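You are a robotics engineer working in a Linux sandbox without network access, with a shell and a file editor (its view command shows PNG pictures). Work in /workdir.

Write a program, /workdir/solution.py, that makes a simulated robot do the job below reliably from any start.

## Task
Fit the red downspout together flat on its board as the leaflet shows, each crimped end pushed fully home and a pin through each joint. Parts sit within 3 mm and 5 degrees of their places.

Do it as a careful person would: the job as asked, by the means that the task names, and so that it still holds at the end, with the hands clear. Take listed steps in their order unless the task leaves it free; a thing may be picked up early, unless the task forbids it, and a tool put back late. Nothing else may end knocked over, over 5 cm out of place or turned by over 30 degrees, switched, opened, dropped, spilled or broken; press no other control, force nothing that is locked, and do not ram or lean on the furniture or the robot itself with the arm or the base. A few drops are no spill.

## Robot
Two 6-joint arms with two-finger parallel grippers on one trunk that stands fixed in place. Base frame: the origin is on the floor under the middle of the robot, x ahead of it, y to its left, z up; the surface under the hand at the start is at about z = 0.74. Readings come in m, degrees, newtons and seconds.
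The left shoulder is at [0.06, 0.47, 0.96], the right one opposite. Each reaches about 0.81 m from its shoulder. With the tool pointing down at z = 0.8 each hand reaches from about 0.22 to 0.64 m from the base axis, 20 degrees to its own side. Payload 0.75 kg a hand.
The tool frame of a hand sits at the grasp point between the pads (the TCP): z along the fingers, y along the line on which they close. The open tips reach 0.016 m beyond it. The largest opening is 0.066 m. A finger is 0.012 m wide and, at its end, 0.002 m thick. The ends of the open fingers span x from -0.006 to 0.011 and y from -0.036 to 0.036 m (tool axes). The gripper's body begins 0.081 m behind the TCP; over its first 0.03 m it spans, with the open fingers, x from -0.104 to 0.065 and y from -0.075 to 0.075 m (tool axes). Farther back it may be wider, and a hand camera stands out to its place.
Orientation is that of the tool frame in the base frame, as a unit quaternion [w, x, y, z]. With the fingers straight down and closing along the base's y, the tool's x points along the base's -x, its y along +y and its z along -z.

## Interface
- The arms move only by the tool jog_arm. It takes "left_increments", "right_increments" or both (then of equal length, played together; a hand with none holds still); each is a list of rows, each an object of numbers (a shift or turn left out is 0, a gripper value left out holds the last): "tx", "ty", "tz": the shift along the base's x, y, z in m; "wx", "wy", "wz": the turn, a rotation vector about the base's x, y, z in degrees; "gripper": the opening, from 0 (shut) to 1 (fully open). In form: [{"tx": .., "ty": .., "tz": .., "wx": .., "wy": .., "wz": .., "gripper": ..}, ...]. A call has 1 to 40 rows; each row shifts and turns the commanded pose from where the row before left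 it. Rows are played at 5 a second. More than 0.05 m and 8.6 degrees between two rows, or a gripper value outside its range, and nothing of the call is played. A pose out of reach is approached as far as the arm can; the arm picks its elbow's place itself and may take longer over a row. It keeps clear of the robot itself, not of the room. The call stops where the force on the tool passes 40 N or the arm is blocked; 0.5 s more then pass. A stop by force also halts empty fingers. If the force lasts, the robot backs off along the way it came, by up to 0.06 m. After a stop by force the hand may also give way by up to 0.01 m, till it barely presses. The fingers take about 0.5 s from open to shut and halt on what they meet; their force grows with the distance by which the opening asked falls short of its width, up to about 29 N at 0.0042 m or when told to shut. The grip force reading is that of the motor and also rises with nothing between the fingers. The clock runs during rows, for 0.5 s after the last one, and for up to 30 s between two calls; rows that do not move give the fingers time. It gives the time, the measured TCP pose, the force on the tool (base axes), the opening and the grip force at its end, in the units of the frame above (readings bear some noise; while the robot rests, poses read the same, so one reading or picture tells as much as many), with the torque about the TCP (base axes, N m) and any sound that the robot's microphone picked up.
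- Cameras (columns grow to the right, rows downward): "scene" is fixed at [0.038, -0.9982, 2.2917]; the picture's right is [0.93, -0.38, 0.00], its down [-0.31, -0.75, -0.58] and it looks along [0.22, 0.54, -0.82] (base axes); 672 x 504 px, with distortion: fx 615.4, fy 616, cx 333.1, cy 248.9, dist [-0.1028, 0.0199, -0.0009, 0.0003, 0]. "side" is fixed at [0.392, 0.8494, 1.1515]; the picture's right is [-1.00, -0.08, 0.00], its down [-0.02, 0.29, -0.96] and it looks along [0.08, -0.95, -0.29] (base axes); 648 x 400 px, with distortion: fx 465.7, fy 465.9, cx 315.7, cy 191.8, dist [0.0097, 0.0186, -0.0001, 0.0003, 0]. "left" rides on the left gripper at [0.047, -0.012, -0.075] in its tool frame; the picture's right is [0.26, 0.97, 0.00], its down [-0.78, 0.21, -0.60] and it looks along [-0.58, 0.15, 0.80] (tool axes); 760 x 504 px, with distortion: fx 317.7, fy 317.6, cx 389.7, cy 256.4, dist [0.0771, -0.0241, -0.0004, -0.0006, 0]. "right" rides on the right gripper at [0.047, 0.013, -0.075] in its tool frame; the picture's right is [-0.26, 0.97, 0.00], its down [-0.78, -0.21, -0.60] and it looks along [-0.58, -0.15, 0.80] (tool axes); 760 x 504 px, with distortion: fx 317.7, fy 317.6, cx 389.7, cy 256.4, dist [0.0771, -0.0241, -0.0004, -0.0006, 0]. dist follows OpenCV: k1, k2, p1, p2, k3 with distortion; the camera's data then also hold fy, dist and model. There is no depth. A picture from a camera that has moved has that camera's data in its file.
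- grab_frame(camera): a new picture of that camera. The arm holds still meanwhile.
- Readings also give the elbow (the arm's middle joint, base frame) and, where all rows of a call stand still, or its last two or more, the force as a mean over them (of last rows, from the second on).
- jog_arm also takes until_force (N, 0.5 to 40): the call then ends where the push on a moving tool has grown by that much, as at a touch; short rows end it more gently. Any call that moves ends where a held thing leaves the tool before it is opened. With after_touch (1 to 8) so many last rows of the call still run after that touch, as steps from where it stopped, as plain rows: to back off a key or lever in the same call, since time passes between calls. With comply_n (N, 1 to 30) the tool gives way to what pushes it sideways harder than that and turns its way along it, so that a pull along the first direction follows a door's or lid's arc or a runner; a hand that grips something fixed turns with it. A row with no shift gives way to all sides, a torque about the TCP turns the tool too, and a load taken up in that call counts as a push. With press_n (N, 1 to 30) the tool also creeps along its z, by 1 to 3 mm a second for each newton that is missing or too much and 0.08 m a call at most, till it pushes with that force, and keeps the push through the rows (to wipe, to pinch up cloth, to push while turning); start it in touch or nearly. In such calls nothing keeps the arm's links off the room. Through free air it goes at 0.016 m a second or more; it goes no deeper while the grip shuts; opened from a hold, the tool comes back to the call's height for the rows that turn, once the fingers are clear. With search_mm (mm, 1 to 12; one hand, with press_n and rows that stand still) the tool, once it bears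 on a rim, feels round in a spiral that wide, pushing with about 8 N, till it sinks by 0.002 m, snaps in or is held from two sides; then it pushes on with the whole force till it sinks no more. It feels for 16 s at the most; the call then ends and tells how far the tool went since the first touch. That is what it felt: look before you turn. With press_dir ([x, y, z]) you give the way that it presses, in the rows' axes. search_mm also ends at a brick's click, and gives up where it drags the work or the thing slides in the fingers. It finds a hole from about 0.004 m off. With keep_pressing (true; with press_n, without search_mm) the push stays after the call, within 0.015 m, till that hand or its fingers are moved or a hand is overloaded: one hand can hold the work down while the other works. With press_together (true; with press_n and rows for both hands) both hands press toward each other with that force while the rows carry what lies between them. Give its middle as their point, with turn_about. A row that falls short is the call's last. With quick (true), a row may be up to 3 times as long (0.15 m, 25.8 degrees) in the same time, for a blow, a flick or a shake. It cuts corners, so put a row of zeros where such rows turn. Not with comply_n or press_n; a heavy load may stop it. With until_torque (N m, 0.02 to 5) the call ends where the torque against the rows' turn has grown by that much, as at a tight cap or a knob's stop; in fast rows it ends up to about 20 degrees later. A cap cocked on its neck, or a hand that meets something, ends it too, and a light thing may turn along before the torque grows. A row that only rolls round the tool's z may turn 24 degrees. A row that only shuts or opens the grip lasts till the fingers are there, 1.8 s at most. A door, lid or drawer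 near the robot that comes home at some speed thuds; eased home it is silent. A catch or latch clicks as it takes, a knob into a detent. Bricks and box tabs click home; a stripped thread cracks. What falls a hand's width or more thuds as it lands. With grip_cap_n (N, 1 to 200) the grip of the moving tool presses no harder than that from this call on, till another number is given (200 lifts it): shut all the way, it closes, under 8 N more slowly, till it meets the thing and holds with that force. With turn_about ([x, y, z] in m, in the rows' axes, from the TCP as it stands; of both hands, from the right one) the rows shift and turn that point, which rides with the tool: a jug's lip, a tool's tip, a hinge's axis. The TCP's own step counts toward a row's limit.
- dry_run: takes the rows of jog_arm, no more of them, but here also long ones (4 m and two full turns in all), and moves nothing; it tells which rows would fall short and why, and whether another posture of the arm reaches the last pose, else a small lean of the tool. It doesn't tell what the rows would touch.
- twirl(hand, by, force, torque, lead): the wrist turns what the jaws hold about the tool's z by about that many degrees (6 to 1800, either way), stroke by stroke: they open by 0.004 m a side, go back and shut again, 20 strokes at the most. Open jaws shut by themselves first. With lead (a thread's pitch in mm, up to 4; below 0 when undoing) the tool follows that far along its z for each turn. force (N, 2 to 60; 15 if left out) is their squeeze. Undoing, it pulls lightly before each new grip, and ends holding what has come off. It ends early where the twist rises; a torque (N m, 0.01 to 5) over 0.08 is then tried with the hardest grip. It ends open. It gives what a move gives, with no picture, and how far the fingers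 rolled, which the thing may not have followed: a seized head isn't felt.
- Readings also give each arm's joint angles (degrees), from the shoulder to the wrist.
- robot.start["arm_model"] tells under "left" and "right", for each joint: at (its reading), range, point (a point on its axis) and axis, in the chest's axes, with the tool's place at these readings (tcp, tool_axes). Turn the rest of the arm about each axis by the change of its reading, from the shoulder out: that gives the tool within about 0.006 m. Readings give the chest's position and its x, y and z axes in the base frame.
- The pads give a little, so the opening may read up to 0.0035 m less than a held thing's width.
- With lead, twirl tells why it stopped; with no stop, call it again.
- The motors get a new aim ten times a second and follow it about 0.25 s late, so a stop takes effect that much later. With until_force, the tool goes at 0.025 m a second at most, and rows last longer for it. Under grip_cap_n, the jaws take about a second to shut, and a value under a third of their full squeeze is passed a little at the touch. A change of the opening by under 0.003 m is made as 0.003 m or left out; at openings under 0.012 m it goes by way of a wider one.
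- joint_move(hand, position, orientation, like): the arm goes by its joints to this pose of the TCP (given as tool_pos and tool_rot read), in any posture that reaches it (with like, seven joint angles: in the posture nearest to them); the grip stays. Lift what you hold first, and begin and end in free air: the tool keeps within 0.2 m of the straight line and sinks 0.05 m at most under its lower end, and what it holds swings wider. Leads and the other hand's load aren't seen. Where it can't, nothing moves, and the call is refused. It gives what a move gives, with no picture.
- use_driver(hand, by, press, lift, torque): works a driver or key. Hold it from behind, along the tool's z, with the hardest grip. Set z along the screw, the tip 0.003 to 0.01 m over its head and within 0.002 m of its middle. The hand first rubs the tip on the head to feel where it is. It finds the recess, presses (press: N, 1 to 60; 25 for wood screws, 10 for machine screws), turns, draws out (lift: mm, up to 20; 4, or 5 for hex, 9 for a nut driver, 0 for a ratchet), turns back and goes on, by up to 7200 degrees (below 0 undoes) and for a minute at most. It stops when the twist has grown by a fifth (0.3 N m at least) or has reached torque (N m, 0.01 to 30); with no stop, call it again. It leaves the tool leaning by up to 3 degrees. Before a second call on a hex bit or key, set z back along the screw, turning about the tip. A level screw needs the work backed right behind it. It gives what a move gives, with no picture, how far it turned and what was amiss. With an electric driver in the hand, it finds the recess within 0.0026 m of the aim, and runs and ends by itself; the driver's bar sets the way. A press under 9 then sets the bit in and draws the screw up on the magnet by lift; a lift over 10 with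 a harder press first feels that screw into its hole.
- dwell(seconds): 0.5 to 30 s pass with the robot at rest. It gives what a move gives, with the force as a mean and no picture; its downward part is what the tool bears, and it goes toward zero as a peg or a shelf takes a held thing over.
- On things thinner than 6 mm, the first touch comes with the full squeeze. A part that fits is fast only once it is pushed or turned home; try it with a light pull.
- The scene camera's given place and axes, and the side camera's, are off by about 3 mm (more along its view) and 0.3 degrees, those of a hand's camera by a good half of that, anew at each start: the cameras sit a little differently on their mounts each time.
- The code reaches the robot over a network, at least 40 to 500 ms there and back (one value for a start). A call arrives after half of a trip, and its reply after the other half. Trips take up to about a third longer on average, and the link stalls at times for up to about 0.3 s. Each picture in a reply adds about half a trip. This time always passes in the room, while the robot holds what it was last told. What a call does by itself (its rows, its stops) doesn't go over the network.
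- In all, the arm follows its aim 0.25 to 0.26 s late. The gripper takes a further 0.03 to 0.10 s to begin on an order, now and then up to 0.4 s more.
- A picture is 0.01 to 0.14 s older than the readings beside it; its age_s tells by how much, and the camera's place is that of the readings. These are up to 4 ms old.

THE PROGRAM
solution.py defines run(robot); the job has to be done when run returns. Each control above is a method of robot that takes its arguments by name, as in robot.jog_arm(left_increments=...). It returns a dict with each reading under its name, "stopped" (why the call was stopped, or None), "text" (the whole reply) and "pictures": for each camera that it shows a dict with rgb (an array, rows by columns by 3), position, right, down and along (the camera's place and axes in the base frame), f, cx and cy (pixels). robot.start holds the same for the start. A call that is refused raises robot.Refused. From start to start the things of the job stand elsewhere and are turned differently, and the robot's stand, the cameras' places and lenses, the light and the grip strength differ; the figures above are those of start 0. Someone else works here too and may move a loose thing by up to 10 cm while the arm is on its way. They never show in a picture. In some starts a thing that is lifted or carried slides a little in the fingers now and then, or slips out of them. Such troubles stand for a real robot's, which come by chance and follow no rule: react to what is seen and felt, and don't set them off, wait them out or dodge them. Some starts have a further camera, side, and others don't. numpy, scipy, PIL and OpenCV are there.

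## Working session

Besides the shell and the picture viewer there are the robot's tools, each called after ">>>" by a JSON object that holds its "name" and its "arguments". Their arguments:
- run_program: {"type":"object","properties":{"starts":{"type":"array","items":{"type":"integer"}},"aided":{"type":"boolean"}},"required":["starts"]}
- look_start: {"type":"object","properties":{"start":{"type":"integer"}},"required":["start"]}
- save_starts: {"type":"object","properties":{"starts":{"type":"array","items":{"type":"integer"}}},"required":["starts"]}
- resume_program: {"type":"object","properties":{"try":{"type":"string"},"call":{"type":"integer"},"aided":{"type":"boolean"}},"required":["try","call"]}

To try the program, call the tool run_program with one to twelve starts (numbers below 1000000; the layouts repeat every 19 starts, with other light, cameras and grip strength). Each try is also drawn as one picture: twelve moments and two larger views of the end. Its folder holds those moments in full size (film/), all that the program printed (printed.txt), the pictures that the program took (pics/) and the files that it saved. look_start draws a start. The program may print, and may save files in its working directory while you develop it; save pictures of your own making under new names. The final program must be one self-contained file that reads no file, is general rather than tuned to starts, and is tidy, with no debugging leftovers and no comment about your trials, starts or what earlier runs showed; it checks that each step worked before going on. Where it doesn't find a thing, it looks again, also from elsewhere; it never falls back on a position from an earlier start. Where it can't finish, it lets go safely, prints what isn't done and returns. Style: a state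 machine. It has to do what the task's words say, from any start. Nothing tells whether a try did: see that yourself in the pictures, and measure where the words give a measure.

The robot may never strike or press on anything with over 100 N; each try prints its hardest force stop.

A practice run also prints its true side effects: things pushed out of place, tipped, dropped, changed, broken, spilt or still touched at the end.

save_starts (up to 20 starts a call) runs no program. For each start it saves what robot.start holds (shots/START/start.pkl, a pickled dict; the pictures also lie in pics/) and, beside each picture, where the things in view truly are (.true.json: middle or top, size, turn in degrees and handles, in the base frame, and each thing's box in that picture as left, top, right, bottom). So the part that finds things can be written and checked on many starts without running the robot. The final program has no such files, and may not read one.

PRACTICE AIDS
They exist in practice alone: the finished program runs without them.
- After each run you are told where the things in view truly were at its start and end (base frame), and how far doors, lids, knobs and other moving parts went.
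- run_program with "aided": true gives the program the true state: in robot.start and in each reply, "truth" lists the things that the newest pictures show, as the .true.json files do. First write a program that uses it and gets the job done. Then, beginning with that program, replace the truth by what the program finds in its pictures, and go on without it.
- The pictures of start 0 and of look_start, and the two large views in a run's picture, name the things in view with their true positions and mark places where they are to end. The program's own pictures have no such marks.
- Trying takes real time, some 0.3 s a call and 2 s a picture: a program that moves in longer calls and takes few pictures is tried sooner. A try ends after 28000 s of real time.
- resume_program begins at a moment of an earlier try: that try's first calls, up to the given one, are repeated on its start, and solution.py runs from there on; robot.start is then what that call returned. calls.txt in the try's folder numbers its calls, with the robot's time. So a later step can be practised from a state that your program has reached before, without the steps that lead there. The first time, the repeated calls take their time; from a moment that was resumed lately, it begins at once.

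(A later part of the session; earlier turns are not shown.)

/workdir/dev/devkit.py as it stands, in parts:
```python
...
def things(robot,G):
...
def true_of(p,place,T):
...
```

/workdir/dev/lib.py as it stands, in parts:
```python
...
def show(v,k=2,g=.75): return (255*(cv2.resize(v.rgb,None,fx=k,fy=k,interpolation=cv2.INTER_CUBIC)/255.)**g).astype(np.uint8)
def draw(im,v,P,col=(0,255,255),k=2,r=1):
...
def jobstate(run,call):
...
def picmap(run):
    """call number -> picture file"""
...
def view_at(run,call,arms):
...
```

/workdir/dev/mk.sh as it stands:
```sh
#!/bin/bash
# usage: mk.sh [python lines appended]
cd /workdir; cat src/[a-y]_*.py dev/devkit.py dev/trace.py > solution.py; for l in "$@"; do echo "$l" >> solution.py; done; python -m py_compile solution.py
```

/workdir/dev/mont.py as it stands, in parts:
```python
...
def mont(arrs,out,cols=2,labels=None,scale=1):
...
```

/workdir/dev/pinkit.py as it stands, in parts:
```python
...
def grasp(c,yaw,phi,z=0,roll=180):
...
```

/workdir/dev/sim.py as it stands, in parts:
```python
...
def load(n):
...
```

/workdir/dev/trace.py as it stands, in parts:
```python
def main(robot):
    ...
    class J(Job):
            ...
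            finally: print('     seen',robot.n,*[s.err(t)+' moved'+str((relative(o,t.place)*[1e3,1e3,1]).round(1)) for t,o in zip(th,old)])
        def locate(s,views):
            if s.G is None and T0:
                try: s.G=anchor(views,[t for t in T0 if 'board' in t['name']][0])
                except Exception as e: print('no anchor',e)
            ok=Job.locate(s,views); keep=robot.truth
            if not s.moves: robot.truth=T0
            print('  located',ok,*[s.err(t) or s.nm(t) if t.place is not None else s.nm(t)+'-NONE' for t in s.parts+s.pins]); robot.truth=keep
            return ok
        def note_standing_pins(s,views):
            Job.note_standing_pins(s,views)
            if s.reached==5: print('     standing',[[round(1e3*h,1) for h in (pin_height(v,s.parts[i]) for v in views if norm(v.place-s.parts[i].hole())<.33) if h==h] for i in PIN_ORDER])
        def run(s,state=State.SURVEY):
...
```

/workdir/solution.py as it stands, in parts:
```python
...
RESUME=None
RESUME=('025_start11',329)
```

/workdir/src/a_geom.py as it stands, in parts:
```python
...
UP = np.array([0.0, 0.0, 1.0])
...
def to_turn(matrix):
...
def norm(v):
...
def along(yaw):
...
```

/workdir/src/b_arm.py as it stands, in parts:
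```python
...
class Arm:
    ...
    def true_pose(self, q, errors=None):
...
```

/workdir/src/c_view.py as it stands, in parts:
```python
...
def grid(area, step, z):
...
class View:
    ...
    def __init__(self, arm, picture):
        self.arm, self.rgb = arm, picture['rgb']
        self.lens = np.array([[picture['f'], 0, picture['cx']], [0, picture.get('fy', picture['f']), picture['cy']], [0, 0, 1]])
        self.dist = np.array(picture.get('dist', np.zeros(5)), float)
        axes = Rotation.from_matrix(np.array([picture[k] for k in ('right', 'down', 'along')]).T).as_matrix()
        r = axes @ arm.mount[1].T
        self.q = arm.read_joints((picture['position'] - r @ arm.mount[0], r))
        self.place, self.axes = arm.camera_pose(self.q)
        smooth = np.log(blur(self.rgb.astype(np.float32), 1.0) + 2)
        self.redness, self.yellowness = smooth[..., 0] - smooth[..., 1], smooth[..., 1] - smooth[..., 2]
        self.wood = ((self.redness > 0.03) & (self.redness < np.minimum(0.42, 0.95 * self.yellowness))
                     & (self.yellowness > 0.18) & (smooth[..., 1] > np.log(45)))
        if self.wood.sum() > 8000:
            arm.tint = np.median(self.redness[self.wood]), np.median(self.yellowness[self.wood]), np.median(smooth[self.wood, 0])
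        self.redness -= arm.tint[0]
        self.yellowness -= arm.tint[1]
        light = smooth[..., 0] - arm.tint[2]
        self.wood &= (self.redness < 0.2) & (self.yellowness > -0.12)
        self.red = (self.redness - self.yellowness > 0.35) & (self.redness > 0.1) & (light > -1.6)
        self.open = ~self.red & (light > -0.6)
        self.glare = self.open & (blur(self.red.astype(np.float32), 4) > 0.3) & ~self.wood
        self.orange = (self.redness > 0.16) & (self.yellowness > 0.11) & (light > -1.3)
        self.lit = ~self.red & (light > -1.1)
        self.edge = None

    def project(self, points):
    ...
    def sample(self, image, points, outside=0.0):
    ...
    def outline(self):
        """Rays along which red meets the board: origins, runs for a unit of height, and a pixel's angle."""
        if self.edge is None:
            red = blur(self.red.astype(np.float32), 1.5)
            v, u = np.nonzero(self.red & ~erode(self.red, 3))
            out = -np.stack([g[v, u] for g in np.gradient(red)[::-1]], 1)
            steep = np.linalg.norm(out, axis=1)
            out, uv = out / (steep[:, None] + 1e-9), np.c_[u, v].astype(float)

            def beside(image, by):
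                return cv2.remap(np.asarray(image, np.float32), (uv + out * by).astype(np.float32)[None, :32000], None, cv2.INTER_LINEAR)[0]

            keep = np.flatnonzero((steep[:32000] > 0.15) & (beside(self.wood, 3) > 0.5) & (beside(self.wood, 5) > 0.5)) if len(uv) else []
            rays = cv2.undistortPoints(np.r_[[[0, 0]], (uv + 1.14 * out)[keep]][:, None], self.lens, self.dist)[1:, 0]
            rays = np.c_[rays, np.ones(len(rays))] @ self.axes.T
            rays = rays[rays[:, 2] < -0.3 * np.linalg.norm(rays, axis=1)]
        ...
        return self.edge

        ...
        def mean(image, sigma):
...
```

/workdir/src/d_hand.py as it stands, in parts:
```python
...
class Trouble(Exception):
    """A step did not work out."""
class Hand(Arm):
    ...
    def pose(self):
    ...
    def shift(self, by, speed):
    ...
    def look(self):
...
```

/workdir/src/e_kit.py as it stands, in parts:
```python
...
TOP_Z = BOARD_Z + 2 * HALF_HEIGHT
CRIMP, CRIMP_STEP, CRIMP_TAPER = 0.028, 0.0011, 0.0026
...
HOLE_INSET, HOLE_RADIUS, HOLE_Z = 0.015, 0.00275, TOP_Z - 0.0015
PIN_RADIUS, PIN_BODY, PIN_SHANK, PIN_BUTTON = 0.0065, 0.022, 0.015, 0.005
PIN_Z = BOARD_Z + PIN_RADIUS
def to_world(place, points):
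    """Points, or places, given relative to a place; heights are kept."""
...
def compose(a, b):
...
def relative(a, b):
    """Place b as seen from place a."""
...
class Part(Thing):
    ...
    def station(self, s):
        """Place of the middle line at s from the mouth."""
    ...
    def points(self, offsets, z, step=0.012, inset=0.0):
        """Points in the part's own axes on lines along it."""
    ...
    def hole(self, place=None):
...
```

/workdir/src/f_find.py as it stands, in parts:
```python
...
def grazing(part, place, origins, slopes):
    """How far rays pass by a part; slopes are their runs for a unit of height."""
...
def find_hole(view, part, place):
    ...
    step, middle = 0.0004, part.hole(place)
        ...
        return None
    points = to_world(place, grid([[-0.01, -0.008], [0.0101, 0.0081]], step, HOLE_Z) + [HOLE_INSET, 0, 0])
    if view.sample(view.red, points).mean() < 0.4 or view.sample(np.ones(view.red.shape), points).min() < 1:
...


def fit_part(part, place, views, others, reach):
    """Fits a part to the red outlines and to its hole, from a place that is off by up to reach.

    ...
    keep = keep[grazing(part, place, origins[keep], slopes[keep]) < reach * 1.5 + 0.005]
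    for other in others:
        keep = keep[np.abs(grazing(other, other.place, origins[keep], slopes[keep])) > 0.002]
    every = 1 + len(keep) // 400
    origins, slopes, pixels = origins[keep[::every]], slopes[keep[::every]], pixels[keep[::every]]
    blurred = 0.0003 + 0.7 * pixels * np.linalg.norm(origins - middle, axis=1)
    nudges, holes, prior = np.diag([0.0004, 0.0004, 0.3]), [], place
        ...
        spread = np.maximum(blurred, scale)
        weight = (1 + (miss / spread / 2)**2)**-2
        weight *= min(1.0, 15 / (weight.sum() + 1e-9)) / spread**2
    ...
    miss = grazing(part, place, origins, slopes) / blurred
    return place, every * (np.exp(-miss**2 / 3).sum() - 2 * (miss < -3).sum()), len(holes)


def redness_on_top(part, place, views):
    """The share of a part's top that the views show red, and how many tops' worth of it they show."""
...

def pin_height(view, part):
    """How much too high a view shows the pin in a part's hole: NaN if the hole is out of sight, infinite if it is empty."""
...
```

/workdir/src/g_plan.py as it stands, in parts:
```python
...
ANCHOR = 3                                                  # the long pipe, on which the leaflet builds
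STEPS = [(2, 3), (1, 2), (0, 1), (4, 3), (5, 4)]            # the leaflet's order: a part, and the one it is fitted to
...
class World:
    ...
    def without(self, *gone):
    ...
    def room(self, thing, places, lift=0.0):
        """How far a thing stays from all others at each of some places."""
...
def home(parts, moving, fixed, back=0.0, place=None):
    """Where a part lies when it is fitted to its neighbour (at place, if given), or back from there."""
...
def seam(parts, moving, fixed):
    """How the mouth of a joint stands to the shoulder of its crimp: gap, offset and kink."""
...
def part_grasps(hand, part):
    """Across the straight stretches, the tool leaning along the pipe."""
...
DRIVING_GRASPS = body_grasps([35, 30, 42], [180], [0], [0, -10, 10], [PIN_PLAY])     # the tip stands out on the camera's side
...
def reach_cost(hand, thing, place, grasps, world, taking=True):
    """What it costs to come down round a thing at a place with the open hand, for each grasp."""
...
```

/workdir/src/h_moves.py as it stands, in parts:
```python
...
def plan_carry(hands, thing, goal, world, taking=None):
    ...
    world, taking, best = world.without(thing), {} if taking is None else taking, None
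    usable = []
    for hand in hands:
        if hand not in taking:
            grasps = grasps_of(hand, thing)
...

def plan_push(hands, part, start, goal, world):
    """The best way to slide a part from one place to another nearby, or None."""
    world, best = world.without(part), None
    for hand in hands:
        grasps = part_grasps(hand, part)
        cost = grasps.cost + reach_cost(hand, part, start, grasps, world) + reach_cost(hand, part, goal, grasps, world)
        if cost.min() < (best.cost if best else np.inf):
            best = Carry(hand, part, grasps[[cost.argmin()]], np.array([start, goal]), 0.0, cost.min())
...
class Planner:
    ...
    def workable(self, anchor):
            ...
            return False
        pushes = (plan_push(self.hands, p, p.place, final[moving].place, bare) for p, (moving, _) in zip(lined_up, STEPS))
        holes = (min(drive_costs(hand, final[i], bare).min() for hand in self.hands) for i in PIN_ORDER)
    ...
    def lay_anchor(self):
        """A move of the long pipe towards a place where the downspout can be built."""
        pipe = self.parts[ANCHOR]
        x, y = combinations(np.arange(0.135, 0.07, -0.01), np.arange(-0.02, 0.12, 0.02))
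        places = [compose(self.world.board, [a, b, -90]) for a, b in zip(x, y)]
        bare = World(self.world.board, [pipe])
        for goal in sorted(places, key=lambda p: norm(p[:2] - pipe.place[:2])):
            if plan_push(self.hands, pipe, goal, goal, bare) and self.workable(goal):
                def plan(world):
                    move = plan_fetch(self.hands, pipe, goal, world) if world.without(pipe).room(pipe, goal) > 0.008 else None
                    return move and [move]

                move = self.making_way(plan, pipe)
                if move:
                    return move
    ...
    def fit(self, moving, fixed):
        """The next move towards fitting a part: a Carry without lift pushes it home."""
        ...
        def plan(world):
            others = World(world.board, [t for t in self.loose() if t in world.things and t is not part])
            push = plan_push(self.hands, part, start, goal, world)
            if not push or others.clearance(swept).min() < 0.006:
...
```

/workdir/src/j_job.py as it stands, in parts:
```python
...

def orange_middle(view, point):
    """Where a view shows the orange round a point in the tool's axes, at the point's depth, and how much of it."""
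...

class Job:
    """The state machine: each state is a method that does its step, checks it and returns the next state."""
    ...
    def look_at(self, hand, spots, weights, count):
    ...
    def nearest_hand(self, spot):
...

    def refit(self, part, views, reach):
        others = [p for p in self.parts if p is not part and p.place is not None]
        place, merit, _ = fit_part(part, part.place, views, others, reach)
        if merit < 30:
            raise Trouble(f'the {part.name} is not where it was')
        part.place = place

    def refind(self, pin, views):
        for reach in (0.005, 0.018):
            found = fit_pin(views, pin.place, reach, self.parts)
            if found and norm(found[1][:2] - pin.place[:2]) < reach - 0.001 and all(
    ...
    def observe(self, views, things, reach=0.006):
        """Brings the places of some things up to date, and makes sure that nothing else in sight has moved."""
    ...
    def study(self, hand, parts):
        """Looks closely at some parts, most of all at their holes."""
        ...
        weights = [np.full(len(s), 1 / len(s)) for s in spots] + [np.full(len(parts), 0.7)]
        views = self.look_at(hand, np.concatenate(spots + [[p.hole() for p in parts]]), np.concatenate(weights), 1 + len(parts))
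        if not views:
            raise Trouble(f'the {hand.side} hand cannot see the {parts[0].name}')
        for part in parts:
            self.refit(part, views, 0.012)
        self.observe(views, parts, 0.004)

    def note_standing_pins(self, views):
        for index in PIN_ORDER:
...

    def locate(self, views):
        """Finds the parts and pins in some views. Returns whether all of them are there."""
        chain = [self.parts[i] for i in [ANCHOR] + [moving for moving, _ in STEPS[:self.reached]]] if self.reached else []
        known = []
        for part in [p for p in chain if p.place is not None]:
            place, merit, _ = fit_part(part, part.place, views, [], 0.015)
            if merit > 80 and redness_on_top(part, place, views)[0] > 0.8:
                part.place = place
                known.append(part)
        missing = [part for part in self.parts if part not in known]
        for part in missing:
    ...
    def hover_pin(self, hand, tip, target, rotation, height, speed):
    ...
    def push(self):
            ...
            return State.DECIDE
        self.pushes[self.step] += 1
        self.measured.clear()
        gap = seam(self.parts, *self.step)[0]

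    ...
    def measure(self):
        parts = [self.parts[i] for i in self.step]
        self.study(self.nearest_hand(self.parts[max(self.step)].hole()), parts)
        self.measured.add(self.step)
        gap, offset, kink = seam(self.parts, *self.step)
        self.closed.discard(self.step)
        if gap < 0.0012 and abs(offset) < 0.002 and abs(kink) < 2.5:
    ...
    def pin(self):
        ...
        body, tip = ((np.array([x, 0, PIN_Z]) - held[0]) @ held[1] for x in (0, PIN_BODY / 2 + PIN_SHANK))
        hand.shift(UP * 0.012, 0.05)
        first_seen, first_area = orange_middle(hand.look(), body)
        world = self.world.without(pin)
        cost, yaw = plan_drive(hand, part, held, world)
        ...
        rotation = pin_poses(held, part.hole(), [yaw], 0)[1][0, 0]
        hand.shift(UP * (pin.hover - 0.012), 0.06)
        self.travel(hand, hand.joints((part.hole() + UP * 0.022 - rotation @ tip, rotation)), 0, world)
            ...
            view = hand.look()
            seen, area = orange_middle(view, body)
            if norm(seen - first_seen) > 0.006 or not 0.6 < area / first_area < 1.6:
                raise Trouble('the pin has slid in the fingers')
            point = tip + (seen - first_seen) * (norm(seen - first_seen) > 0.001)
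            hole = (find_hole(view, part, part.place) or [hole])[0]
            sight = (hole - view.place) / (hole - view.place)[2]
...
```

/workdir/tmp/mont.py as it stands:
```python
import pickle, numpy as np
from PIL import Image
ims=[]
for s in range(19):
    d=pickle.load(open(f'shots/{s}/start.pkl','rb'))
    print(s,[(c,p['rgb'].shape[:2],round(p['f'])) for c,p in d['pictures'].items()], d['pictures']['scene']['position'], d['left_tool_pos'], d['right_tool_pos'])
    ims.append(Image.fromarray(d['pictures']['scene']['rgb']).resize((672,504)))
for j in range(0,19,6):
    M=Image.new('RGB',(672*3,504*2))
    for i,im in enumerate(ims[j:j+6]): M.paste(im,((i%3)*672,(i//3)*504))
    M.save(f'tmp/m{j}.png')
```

View /workdir/tmp/a.png

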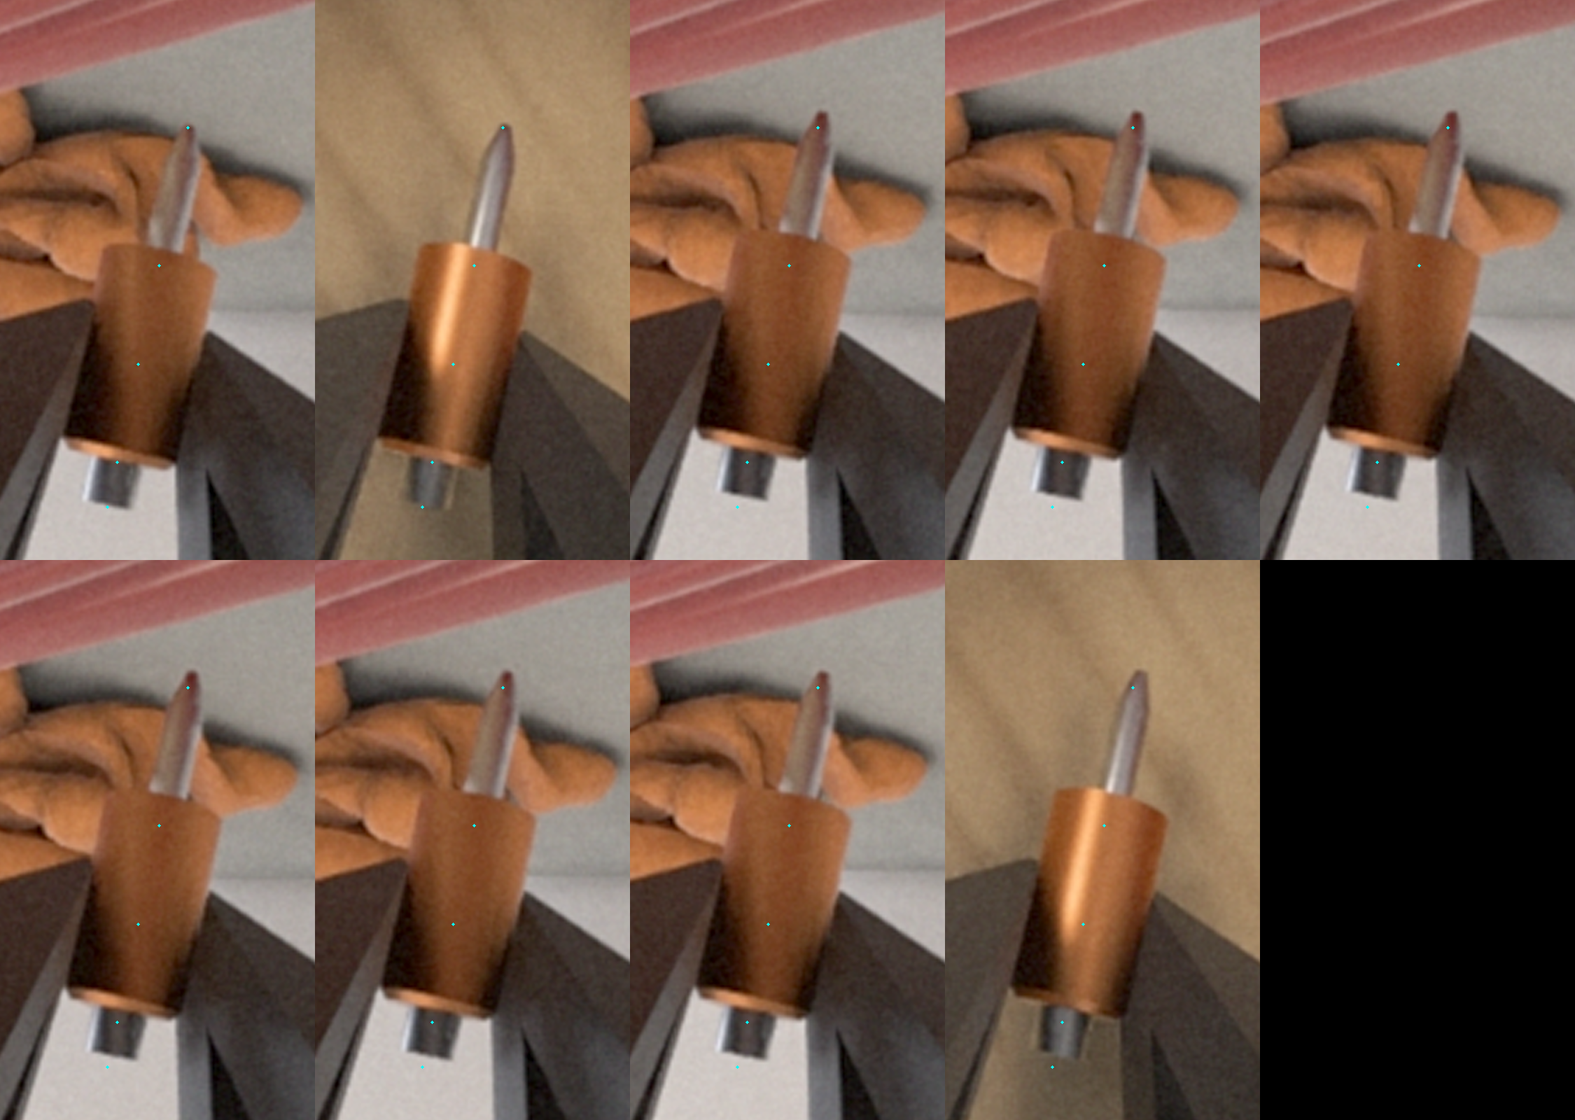

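```bash
cd /workdir && cat > tmp/t.py <<'E'
exec(open('/workdir/dev/lib.py').read())
run='026_start11'; d,arms,kit,pins=jobstate(run,534); pm=picmap(run)
g=DRIVING_GRASPS[[0]]; held=g.pose[0][0],g.pose[1][0]
body, tip = ((np.array([x, 0, PIN_Z]) - held[0]) @ held[1] for x in (0, PIN_BODY / 2 + PIN_SHANK))
for c in (338,341,478,481):
    v=view_at(run,c,arms); p,r=v.arm.true_pose(v.q); ax=(tip-body)/norm(tip-body); s=np.arange(-.02,.03,.0005)
    o=v.sample(v.orange,(p+r@body+np.outer(s,r@ax))[None])[0]; print(c,''.join('#' if x>.5 else '.' for x in o), s[o>.5].min(),s[o>.5].max())
V=[view_at(run,c,arms) for c in sorted(pm) if 534<c<=540]
ims=[]
for v in V:
    im=show(v,1); o,s,_=v.outline(); draw(im,v,o+s*(.752-o[:,2:]),k=1,r=0,col=(0,255,0))
    for p in kit: draw(im,v,to_world(p.place,p.points([-.0285,.0285],TOP_Z-.012)),k=1,r=1)
    ims.append(im)
mont(ims,'/workdir/tmp/a.png',2,None,1)
for i in(2,3): print(fit_part(kit[i],kit[i].place,V,[p for p in kit if p is not kit[i]],.012),redness_on_top(kit[i],kit[i].place,V))
E
python tmp/t.py
```

```text
338 .......................##############################################............................... -0.00849999999999999 0.01400000000000003
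341 ......................###############################################............................... -0.00899999999999999 0.01400000000000003
478 .....................############################################................................... -0.009499999999999991 0.012000000000000028
481 ....................#############################################................................... -0.009999999999999992 0.012000000000000028
(array([  0.5095,   0.1964, 343.9173]), np.float64(619.4089627786072), 3) (np.float32(1.0), np.float32(2.8743055))
(array([  0.5883,   0.1034, 268.9561]), np.float64(30.374829764645142), 3) (np.float32(1.0), np.float32(1.3535879))
```

View /workdir/tmp/a.png

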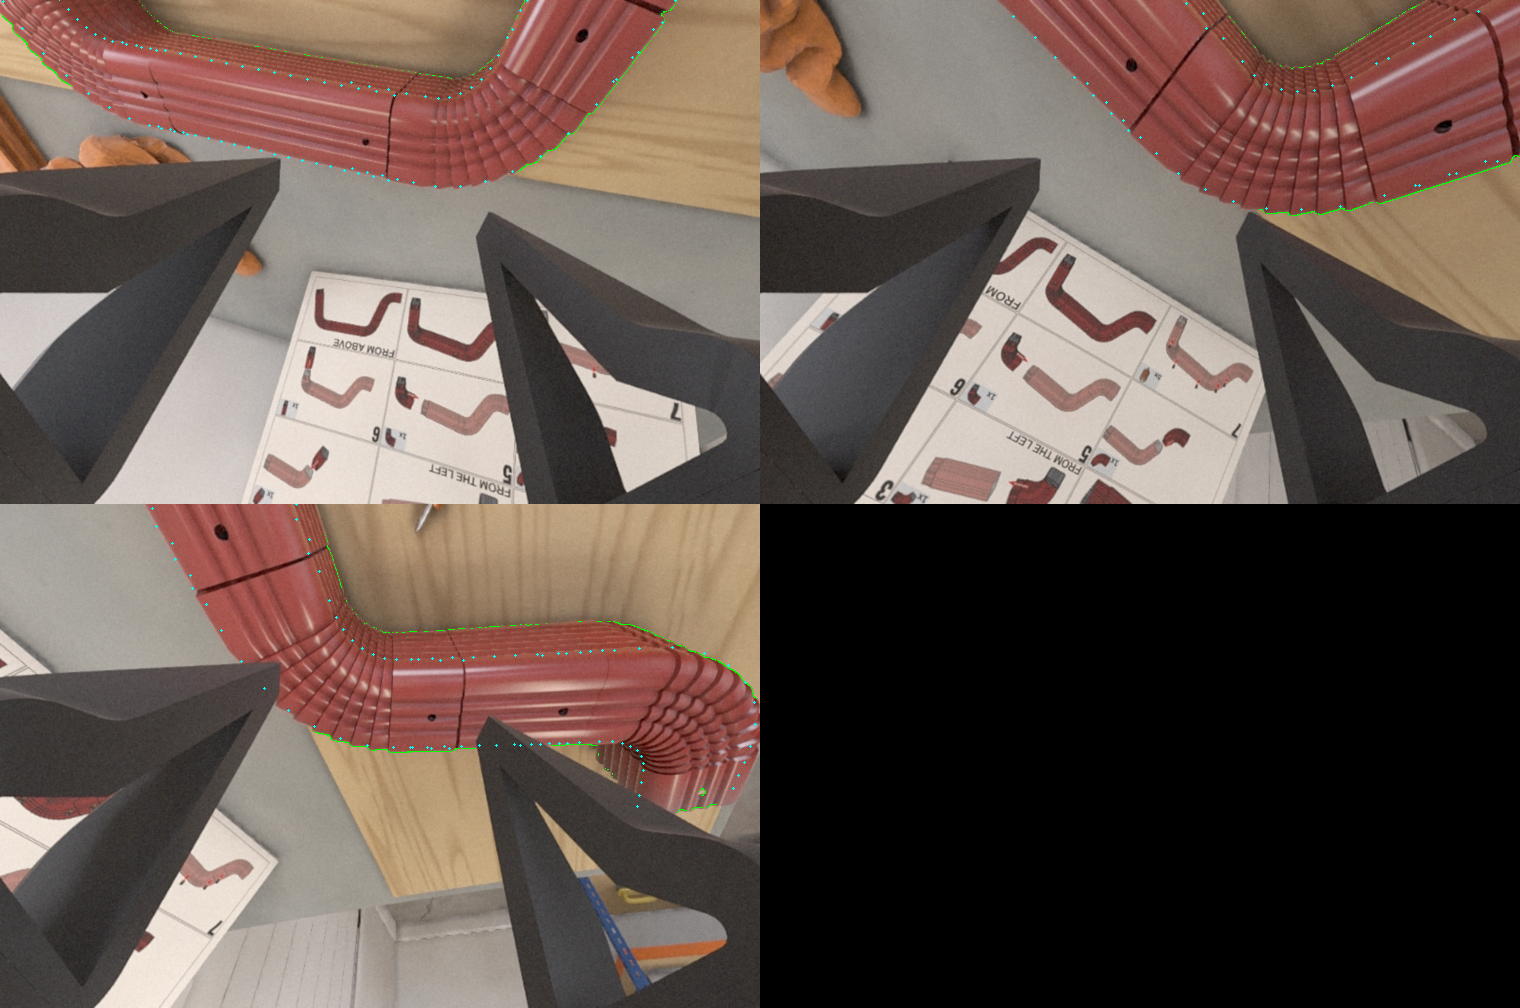

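```bash
cd /workdir && python - <<'E'
def sub(f,*pairs):
    s=open(f).read()
    for a,b in pairs:
        assert s.count(a)==1,(f,a,s.count(a))
        s=s.replace(a,b)
    open(f,'w').write(s)
open('dev/ed.py','w').write('''def sub(f,*pairs):
    f='/workdir/'+f; s=open(f).read()
    for a,b in pairs:
        assert s.count(a)==1,(f,a,s.count(a))
        s=s.replace(a,b)
    open(f,'w').write(s)
def between(f,a,b,new):
    f='/workdir/'+f; s=open(f).read(); assert s.count(a)==1,(a,s.count(a)); i=s.index(a); j=s.index(b,i) if b else len(s)
    open(f,'w').write(s[:i]+new+s[j:])
''')
exec(open('dev/ed.py').read())
sub('src/c_view.py',
("""        self.lit = ~self.red & (light > -1.1)
""","""        self.lit = ~self.red & (light > -1.1)
        self.ground = self.wood | self.open & (self.redness < -0.1)
"""),
("Rays along which red meets the board:","Rays along which red meets the board or the table:"),
("(beside(self.wood, 3) > 0.5) & (beside(self.wood, 5) > 0.5))","(beside(self.ground, 3) > 0.5) & (beside(self.ground, 5) > 0.5))"))
sub('src/f_find.py',
("grid([[-0.01, -0.008], [0.0101, 0.0081]], step, HOLE_Z)","grid([[-0.014, -0.008], [0.0141, 0.0081]], step, HOLE_Z)"),
("""def redness_on_top(part""",'''def best_fit(part, guesses, views, others):
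    """The place that the views bear out best, from some guesses, or None."""
    fits = [fit_part(part, guess, views, others, 0.014) for guess in guesses]
    place = max(fits, key=lambda fit: (fit[1] > 0) * (1 + min(fit[2], 3)) * fit[1])[0]
    place, merit, _ = fit_part(part, place, views, others, 0.005)
    return place if merit > 80 and redness_on_top(part, place, views)[0] > 0.8 else None


def redness_on_top(part'''),
("""def pin_height(view, part):""",'''def slide_in_hand(view, body, tip):
    """How far a view shows a held pin shifted towards its tip, or NaN. Its body and tip are given in the tool's axes."""
    p, r = view.arm.true_pose(view.q)
    s, shifts = np.arange(-0.025, 0.03, 0.0005), np.arange(-0.008, 0.0081, 0.0005)
    orange = view.sample(view.orange, (p + (body + np.outer(s, tip - body) / norm(tip - body)) @ r.T)[None])[0]
    off = np.abs(s - shifts[:, None] - 0.0012) - PIN_BODY / 2
    inner, metal = (off < 0) * 1.0, ((off > 0) & (off < 0.004)) * 1.0
    score = inner @ orange / inner.sum(1) - metal @ orange / metal.sum(1)
    return shifts[score > score.max() - 0.02].mean() if score.max() > 0.5 else np.nan


def pin_height(view, part):'''))
sub('src/h_moves.py',
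('''def plan_push(hands, part, start, goal, world):
    """The best way to slide a part from one place to another nearby, or None."""
    world, best = world.without(part), None
    for hand in hands:
        grasps = part_grasps(hand, part)
        cost = grasps.cost + reach_cost(hand, part, start, grasps, world) + reach_cost(hand, part, goal, grasps, world)
''','''def plan_push(hands, part, start, goal, world, crimp_first):
    """The best way to slide a part into a joint, or None. The fingers guide it best on the stretch that goes first."""
    world, best = world.without(part), None
    leading = along(part.station(part.length * crimp_first)[2])
    for hand in hands:
        grasps = part_grasps(hand, part)
        cost = grasps.cost + 4 * np.abs(grasps.pose[1][..., 1] @ leading)
        cost += reach_cost(hand, part, start, grasps, world) + reach_cost(hand, part, goal, grasps, world)
'''),
("final[moving].place, bare) for p, (moving, _) in zip(lined_up, STEPS))","final[i].place, bare, i < ANCHOR) for p, (i, _) in zip(lined_up, STEPS))"),
("plan_push(self.hands, pipe, goal, goal, bare)","plan_push(self.hands, pipe, goal, goal, bare, True)"),
("plan_push(self.hands, part, start, goal, world)","plan_push(self.hands, part, start, goal, world, moving < fixed)"),
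("""    usable = []
    for hand in hands:
""","""    usable = []
    for hand in hands if world.room(thing, thing.place) > -0.004 else ():       # not while it sticks in another part
"""))
between('src/j_job.py','def orange_middle','class Job','')
between('src/j_job.py','    def refit(self','    def refind','''    def refit(self, part, views, reach):
        """Brings a part's place up to date. Returns whether its hole or pin bears that out."""
        others = [p for p in self.parts if p is not part and p.place is not None]
        place, merit, holes = fit_part(part, part.place, views, others, reach)
        if merit + 40 * holes < 30:
            raise Trouble(f'the {part.name} is not where it was')
        part.place = place
        return holes > 0 or part.pinned

''')
sub('src/j_job.py',
("""        views = self.look_at(hand, np.concatenate(spots + [[p.hole() for p in parts]]), np.concatenate(weights), 1 + len(parts))
        if not views:
            raise Trouble(f'the {hand.side} hand cannot see the {parts[0].name}')
        for part in parts:
            self.refit(part, views, 0.012)
        self.observe(views, parts, 0.004)
""","""        views = self.look_at(hand, np.concatenate(spots + [[p.hole() for p in parts]]), np.concatenate(weights), 1 + len(parts))
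        for part in parts:
            if not views or not self.refit(part, views, 0.012):
                views += self.look_at(self.nearest_hand(part.hole()), part.hole()[None], np.ones(1), 2)
                if not views or not self.refit(part, views, 0.012):
                    raise Trouble(f'the hole in the {part.name} is not where it should be')
        self.observe(views, parts, 0.004)
"""),
("""        chain = [self.parts[i] for i in [ANCHOR] + [moving for moving, _ in STEPS[:self.reached]]] if self.reached else []
        known = []
        for part in [p for p in chain if p.place is not None]:
            place, merit, _ = fit_part(part, part.place, views, [], 0.015)
            if merit > 80 and redness_on_top(part, place, views)[0] > 0.8:
                part.place = place
                known.append(part)
""","""        known = self.trace_chain(views) if self.reached and self.parts[ANCHOR].place is not None else []
"""),
("""    def locate(self, views):""",'''    def trace_chain(self, views):
        """Follows the joined parts from the long pipe on; a push may have shoved them. Returns those found."""
        pipe, known = self.parts[ANCHOR], []
        for shifts in ([[0, y, 0] for y in (0, -0.025, 0.025)], [[x, 0, 0] for x in (0, -0.015, 0.015, -0.03, 0.03)]):
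            place = best_fit(pipe, [compose(pipe.place, shift) for shift in shifts], views, [])
            if place is None:
                return []
            pipe.place, known = place, [pipe]
        for moving, fixed in STEPS[:self.reached]:
            part, gaps = self.parts[moving], (0,) if self.parts[max(moving, fixed)].pinned else (0, 0.014, 0.028, 0.042)
            if self.parts[fixed] in known:
                part.place = best_fit(part, [home(self.parts, moving, fixed, gap) for gap in gaps], views, known)
                known += [part] * (part.place is not None)
        return known

    def locate(self, views):'''),
("""        self.pushes[self.step] += 1
""","""        self.pushes[self.step] += 1
        self.reached = max(self.reached, STEPS.index(self.step) + 1)
"""),
("""        hand.shift(UP * 0.012, 0.05)
        first_seen, first_area = orange_middle(hand.look(), body)
""",""),
("hand.shift(UP * (pin.hover - 0.012), 0.06)","hand.shift(UP * pin.hover, 0.06)"),
("""            seen, area = orange_middle(view, body)
            if norm(seen - first_seen) > 0.006 or not 0.6 < area / first_area < 1.6:
                raise Trouble('the pin has slid in the fingers')
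            point = tip + (seen - first_seen) * (norm(seen - first_seen) > 0.001)
""","""            slide = slide_in_hand(view, body, tip)
            if not abs(slide) < 0.005:
                raise Trouble('the pin has slid in the fingers')
            point = tip + slide * (tip - body) / norm(tip - body)
"""))
E
cat > tmp/t.py <<'E'
exec(open('/workdir/dev/lib.py').read())
run='026_start11'; d,arms,kit,pins=jobstate(run,534); pm=picmap(run)
g=DRIVING_GRASPS[[0]]; held=g.pose[0][0],g.pose[1][0]
body, tip = ((np.array([x, 0, PIN_Z]) - held[0]) @ held[1] for x in (0, PIN_BODY / 2 + PIN_SHANK))
print([slide_in_hand(view_at(run,c,arms),body,tip) for c in (338,341,351,478,481)])
V=[view_at(run,c,arms) for c in sorted(pm) if 534<c<=540]
for i in(2,3): print(fit_part(kit[i],kit[i].place,V,[p for p in kit if p is not kit[i]],.012),redness_on_top(kit[i],kit[i].place,V))
print(open('/workdir/runs/025_start1/printed.txt').read()[-2200:])
E
python tmp/t.py
```

```text
[np.float64(0.0015000000000000083), np.float64(0.001250000000000008), np.float64(0.001250000000000008), np.float64(6.938893903907228e-18), np.float64(-0.0002499999999999933)]
(array([  0.5097,   0.1964, 343.8707]), np.float64(940.299008160729), 2) (np.float32(1.0), np.float32(2.8743055))
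(array([  0.5881,   0.1033, 268.2005]), np.float64(430.2755191444753), 2) (np.float32(1.0), np.float32(1.3535879))
 -0.] S[-28.4  -6.1   5.7] moved[-0.  -0.   0.3]
     seam B S [-1.5  0.3  3.9]
256 [825s] MEASURE 
     seen 262 S[-27.1  -7.1   6.6] moved[-0.  -0.   0.2] A[-25.3  -3.1   5. ] moved[ 0.4 -0.   0. ]
     seam S A [ 3.7 -2.  -4.6]
262 [838s] MEASURE 
  !! TROUBLE 268 the second elbow is not where it was
     seam A L [ 2.5 -7.6 -1.4]
268 [851s] RECOVER 
268 [851s] SURVEY 
  located False B[ 1.5 -0.1  0.8] S[-28.1  -6.    5.9] A[-23.2  -4.6   7.7] L[-0.7  1.5 -0. ] C[ 0.2  2.7 -0.1] M[-1.1  2.8 -0.3] p[ 0.2 -1.3  0.8] p[-0.3 -0.3  1.8] p[ 1.  -0.9  0.8] p[ 1.9  0.4 -2.2]
  located True B[1.5 0.  0.7] S[-28.7  -6.8   6.3] A[-22.4  -5.    8.4] L[-0.6  1.5 -0. ] C[ 0.3  2.6 -0.1] M[-1.3  2.7 -0.1] p[ 0.2 -1.3  0.8] p[ 0.3 -0.1  1.8] p[ 1.9 -0.8  0.8] p[ 1.9  0.4 -2.2] p[ 2.2 -0.7 -1.2]
361 [1156s] MEASURE 
     seen 367 A[-20.4  -4.5   7.1] moved[ 0.2  0.1 -0.1] L[-1.2  1.4  0. ] moved[-0.  0. -0.]
     seam A L [ 13.8   8.8 -10.1]
367 [1183s] CARRY A left lean12 tw0 tilt0 w57/66 lift0.105 cost6.2 [  0.517   0.153 347.309]->[  0.434   0.339 360.   ]
     seen 370 A[-19.7  -3.8   6.2] moved[ 0.8  0.5 -0.9]
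     seen 387 A[-10.9  -4.3   7. ] moved[ 2.8 -1.2  1.1]
  !! TROUBLE 387 a part is not where it was
387 [1262s] RECOVER 
387 [1262s] SURVEY 
  located True B[1.2 0.6 0.5] S[101.4  -0.8 179.7] A[-0.6 -1.5 -0.6] L[-0.5  1.3 -0.3] C[ 0.4  4.1 -0.5] M[-1.2  2.7 -0.3] p[ 0.2 -1.3  0.8] p[ 0.1 -0.2  1.8] p[ 1.3 -0.8  0.8] p[ 1.5 -0.1  0.8] p[ 3.  -1.5  1.8]
434 [1389s] MEASURE 
     seen 440 A[-0.9 -1.5 -0.4] moved[-0.  0. -0.] L[-0.2  0.8  0.2] moved[ 0. -0.  0.]
     seam A L [ 0.5  0.8 -1.4]
440 [1411s] CARRY p left lean25 tw0 tilt0 w13/28 lift0.028 cost0.5 [  0.504   0.007 315.   ]->[  0.504   0.059 340.   ]
     seen 443 p[2.3 0.5 0.8] moved[0.8 0.6 0. ]
     seen 458 p[ 2.7 -0.2 -0.2] moved[ 3.5 -2.6 -1. ]
458 [1454s] CARRY S left lean-12 tw0 tilt0 w57/66 lift0.028 cost0.8 [  0.485   0.338 177.978]->[  0.345   0.345 356.878]
     seen 463 S[ 101.3   -0.9 -179.6] moved[0.1 0.1 0.6]
476 [1522s] MEASURE 
  !! TROUBLE 482 the second elbow is not where it was
TRUE seams [ 6.4 -1.  -3. ] [2.1 0.1 1. ] [ -28.3  164.1 -168. ] [-921.6 -181.5  171. ] [  66.1 -148.4   13. ]
```

```bash
cd /workdir && python - <<'E'
exec(open('dev/ed.py').read())
sub('src/j_job.py',
("        self.reached = max(self.reached, STEPS.index(self.step) + 1)\n",""),
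("for moving, fixed in STEPS[:self.reached]:\n            part, gaps","for moving, fixed in [step for step in STEPS if self.pushes[step]]:\n            part, gaps"),
("if self.reached and self.parts[ANCHOR].place is not None else []","if self.pushes[STEPS[0]] and self.parts[ANCHOR].place is not None else []"))
E
cat >> dev/lib.py <<'E'
def offjob(run,call):
    d,arms,kit,pins=jobstate(run,call); j=Job.__new__(Job); j.__dict__.update(d); j.hands=list(arms.values()); j.parts,j.pins=kit,pins; return j,arms
def truth_at(run,a,b,G):
    """things as last told between calls a and b"""
    out=[]
    for n,k,kw,r in pickle.load(open(f'/workdir/runs/{run}/log.pkl','rb')):
        if a<=n<=b and r.get('truth'):
            class R: truth=r['truth']
            for t in things(R,G): out=[o for o in out if not(o['name']==t['name'] and norm(o['p']-t['p'])<.02)]+[t]
    return out
def errs(j,T): return ' '.join('BSALCM'[i]+(str((relative(true_of(p,p.place,T),p.place)*[1e3,1e3,1]).round(1)) if p.place is not None else '-') for i,p in enumerate(j.parts))
E
cat > tmp/t.py <<'E'
exec(open('/workdir/dev/lib.py').read())
run='025_start1'; pm=picmap(run)
for job,a,b in((256,268,315),(262,387,434),(262,268,315)):
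    j,arms=offjob(run,job); V=[view_at(run,c,arms) for c in sorted(pm) if a<c<=b]; T=truth_at(run,a,b,j.G)
    t0=time.time(); print(len(V),j.locate(V),errs(j,T),time.time()-t0)
j,arms=offjob(run,256); V=[view_at(run,c,arms) for c in sorted(pm) if 250<c<=256]; T=truth_at(run,250,256,j.G)
for i in(0,1): print(j.refit(j.parts[i],V,.012))
E
python tmp/t.py
```

```text
22 False B[ 1.5 -0.1  0.8] S[ 0.4 -0.2 -1. ] A[ 0.3 -0.3 -0.7] L[-0.6  1.4 -0.1] C[ 0.1  2.5 -0.2] M[-1.1  2.8 -0.2] 6.799902439117432
22 False B[  24.2  190.7 -170.4] S[ -14.5 -145.3  -16.8] A[-0.6  2.7  0.2] L[-0.5  1.4 -0.5] C- M[-1.2  2.8 -0.3] 8.022039890289307
22 False B[ 1.5 -0.1  0.8] S[ 0.4 -0.2 -1. ] A[ 0.3 -0.3 -0.7] L[-0.6  1.4 -0.1] C[ 0.1  2.5 -0.2] M[-1.1  2.8 -0.2] 6.412222862243652
True
True
```

```bash
cd /workdir && python - <<'E'
exec(open('dev/ed.py').read())
between('src/f_find.py','def best_fit','def redness_on_top','''def best_fit(part, guesses, views, others):
    """The place that the views bear out best, from some guesses, and whether the part can be there."""
    fits = [fit_part(part, guess, views, others, 0.014) for guess in guesses]
    place = max(fits, key=lambda fit: (1 + min(fit[2], 3)) * fit[1])[0]
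    place, merit, _ = fit_part(part, place, views, others, 0.005)
    return place, merit > 80 and redness_on_top(part, place, views)[0] > 0.8


''')
sub('src/f_find.py',
("""    for other in others:
        keep = keep[np.abs(grazing(other, other.place, origins[keep], slopes[keep])) > 0.002]
    every = 1 + len(keep) // 400
    origins, slopes, pixels = origins[keep[::every]], slopes[keep[::every]], pixels[keep[::every]]
""","""    every = 1 + len(keep) // 500
    origins, slopes, pixels = origins[keep[::every]], slopes[keep[::every]], pixels[keep[::every]]
    own = np.ones(len(origins), bool)
    for other in others:
        own &= np.abs(grazing(other, other.place, origins, slopes)) > 0.002
"""),
("weight = (1 + (miss / spread / 2)**2)**-2","weight = own * (1 + (miss / spread / 2)**2)**-2"),
("every * (np.exp(-miss**2 / 3).sum() -","every * (np.exp(-miss**2 / 3) @ own -"))
between('src/j_job.py','        pipe, known = self.parts[ANCHOR], []','    def locate','''        pipe = self.parts[ANCHOR]
        for shifts in (np.outer(np.arange(-4, 5), [0, 0.025, 0]), np.outer(np.arange(-6, 7), [0.016, 0, 0])):
            pipe.place, there = best_fit(pipe, [compose(pipe.place, shift) for shift in shifts], views, [])
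        known = [pipe] * bool(there)
        for moving, fixed in [step for step in STEPS if self.pushes[step]]:
            part, gaps = self.parts[moving], (0,) if self.parts[max(moving, fixed)].pinned else (0, 0.014, 0.028, 0.042)
            if self.parts[fixed] in known:
                part.place, there = best_fit(part, [home(self.parts, moving, fixed, gap) for gap in gaps], views, known)
                known += [part] * bool(there)
        return known

''')
sub('src/j_job.py',
("        self.observe(views, parts, 0.004)\n","        self.observe(views, parts, 0.004)\n        return views\n"),
("""        self.study(self.nearest_hand(self.parts[max(self.step)].hole()), parts)
        self.measured.add(self.step)
        gap, offset, kink = seam(self.parts, *self.step)
""","""        crimp, mouth = (self.parts[i] for i in sorted(self.step))
        views = self.study(self.nearest_hand(mouth.hole()), [crimp, mouth])
        gap, offset, kink = seam(self.parts, *self.step)
        if gap < CRIMP / 2 and not mouth.pinned:        # the hole in a bare crimp may pass for the one in the mouth
            place, _ = best_fit(mouth, [mouth.place, compose(mouth.place, [CRIMP, 0, 0])], views, [crimp])
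            if norm(place[:2] - mouth.place[:2]) > CRIMP / 2:
                raise Trouble(f'the crimp has not gone into the {mouth.name}')
        self.measured.add(self.step)
"""),
("        parts = [self.parts[i] for i in self.step]\n",""))
E
cat > tmp/t.py <<'E'
exec(open('/workdir/dev/lib.py').read())
run='025_start1'; pm=picmap(run)
for job,a,b in((256,268,315),(262,387,434)):
    j,arms=offjob(run,job); V=[view_at(run,c,arms) for c in sorted(pm) if a<c<=b]; T=truth_at(run,a,b,j.G)
    t0=time.time(); print(len(V),j.locate(V),errs(j,T),time.time()-t0)
import re
for run in('025_start1','025_start11','026_start11'):
  pm=picmap(run); txt=open(f'/workdir/runs/{run}/printed.txt').read()
  for a,b,m,f in re.findall(r'(\d+) \[\d+s\] MEASURE \n +seen (\d+).*\n +seam (\w) (\w)',txt):
    a,b=int(a),int(b)
    try: j,arms=offjob(run,b)
    except Exception as e: continue
    V=[view_at(run,c,arms) for c in sorted(pm) if a<c<=b]; T=truth_at(run,a,b,j.G); st=sorted('BSALCM'.index(x) for x in(m,f)); cr,mo=[j.parts[i] for i in st]
    out=[]
    for p in(cr,mo):
        pl,me,h=fit_part(p,p.place,V,[q for q in j.parts if q is not p],.012); out+=[(relative(true_of(p,pl,T),pl)*[1e3,1e3,1]).round(1),round(me),h]
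    print(run[-4:],b,m,f,round(seam(j.parts,*st)[0]*1e3),*out,[(round(x[1]),x[2]) for x in(fit_part(mo,g,V,[cr],.014) for g in(mo.place,compose(mo.place,[CRIMP,0,0])))])
E
python tmp/t.py
```

```text
22 False B[ 1.5 -0.1  0.8] S[ 0.4 -0.1 -1. ] A[ 0.3 -0.3 -0.7] L[-0.6  1.4 -0.1] C[ 0.2  2.5 -0.1] M[-1.1  2.8 -0.2] 5.880357980728149
22 False B[  24.2  190.6 -170.4] S[ -14.6 -145.7  -16.5] A[-0.6  2.7  0.2] L[-0.5  1.4 -0.5] C- M[-1.2  2.8 -0.3] 7.723393440246582
art1 102 A L 41 [ 0.1 -0.3 -0.3] 1522 2 [-0.3  1.  -0.2] 194 2 [(222, 2), (-211, 0)]
art1 124 A L 0 [ 0.7 -0.3 -0.9] 1243 3 [0.2 0.6 0.2] 885 3 [(892, 3), (471, 0)]
art1 166 S A 38 [ 1.  -0.6  0.2] 570 3 [ 1.  -0.3 -0.9] 605 3 [(686, 3), (-4, 0)]
art1 189 S A 6 [ 0.  -0.5 -0.4] 510 1 [ 0.2 -1.   0.6] 647 3 [(651, 3), (-536, 1)]
art1 195 A L 0 [ 0.1 -0.5 -0.2] 908 3 [-0.7  0.2 -0.1] 601 3 [(579, 3), (209, 0)]
art1 212 S A 1 [-0.1 -0.5 -0.3] 536 1 [ 0.8 -0.1 -0.7] 616 3 [(675, 3), (-382, 0)]
art1 232 B S 35 [ 1.5 -1.6  1.2] 591 0 [ 0.1 -0.3 -0.2] 417 3 [(510, 3), (435, 0)]
art1 256 B S -1 [1.7 0.1 0.8] 1019 2 [-28.4  -6.2   5.7] -154 2 [(-138, 2), (259, 2)]
art1 262 S A 4 [-27.   -7.2   6.8] -326 3 [-24.2  -3.1   5. ] 118 0 [(116, 0), (98, 0)]
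art1 367 A L 14 [-12.   -5.3   8.7] 711 0 [-1.   1.1 -0.4] 752 3 [(769, 3), (415, 0)]
art1 440 A L 1 [-0.9 -1.6 -0.3] 686 2 [-0.4  0.9 -0.6] 492 2 [(501, 2), (149, 0)]
rt11 135 A L 40 [ 0.5  0.5 -0.6] 1601 2 [-0.   1.3 -0.4] 631 3 [(608, 3), (395, 0)]
rt11 158 A L 0 [ 0.8  0.1 -0.5] 1201 3 [-0.6 -0.1 -0.1] 539 2 [(556, 2), (209, 0)]
rt11 176 S A 40 [ 0.1 -0.1 -0.3] 1238 2 [ 0.9  0.2 -0.6] 732 3 [(837, 3), (624, 0)]
rt11 199 S A 1 [ 0.8  0.2 -0.3] 794 1 [ 0.1 -0.7 -0.1] 593 3 [(674, 3), (-270, 0)]
rt11 217 B S 40 [1.1 0.1 0.9] 493 1 [ 0.7  0.5 -0.6] 299 3 [(326, 3), (256, 1)]
rt11 236 B S -1 [0.4 1.1 0.7] 727 3 [ 0.6 -0.3 -0.8] 303 3 [(376, 3), (415, 0)]
rt11 258 C L 42 [ 1.2  0.5 -0.5] 837 1 [ 0.2 -0.6  0.1] 1228 3 [(1252, 3), (-1223, 0)]
rt11 284 C L 0 [ 0.7 -0.6 -0.2] 449 1 [ 0.6 -0.5 -0.8] 989 2 [(978, 2), (883, 1)]
rt11 304 M C 40 [ 0.5 -0.4  0.1] 689 2 [-0.6  0.6  0.1] 866 3 [(865, 3), (84, 0)]
rt11 322 M C 0 [ 0.4  0.7 -0.8] 846 1 [-0.8 -0.5  0.7] 983 3 [(1034, 3), (-785, 0)]
rt11 329 A L 1 [ 0.3  0.1 -1. ] 923 2 [-0.3  0.8 -0.3] 575 2 [(588, 2), (625, 0)]
rt11 441 A L 1 [ 0.2 -0.2 -0.9] 931 2 [-0.3 -0.2 -0.4] 425 2 [(439, 2), (428, 0)]
rt11 447 S A 1 [ 0.5 -0.1 -0.6] 376 2 [-0.4 -0.5 -0.2] 654 3 [(706, 3), (-335, 0)]
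rt11 453 B S -1 [ 0.5  1.1 -0. ] 637 3 [ 0.5 -0.3 -0.5] 288 3 [(332, 3), (330, 0)]
rt11 460 C L 0 [ 1.2 -0.8  0. ] 414 2 [ 0.7 -0.4 -1.5] 911 3 [(956, 3), (-2, 0)]
rt11 466 M C 0 [ 0.8 -0.5 -1.3] 738 1 [ 0.1  0.6 -0.2] 692 3 [(788, 3), (68, 0)]
```

```bash
cd /workdir && python - <<'E'
exec(open('dev/ed.py').read())
sub('dev/trace.py',
("        def locate(s,views):","""        def hover_pin(s,hand,tip,target,rotation,height,speed):
            p,r=hand.pose; print('       hover',robot.n,height,'tip-target',((p+r@tip-target)*1e3).round(1),'target-hole',((target-s.parts[max(s.step)].hole())*1e3).round(1),'tip',(tip*1e3).round(1),'w',hand.width)
            Job.hover_pin(s,hand,tip,target,rotation,height,speed)
        def take(s,hand,thing,grasp):
            held=Job.take(s,hand,thing,grasp)
            if held is not None: print('     held',robot.n,((held[0]-grasp.pose[0])[0]*1e3).round(1),to_turn(held[1][0]@grasp.pose[1][0].T).round(1),hand.width)
            return held
        def locate(s,views):"""),
("[round(1e3*h,1) for h","[round(float(1e3*h),1) for h"))
E
bash dev/mk.sh "RESUME=('025_start11',329)"
```

```text
(no output)
```

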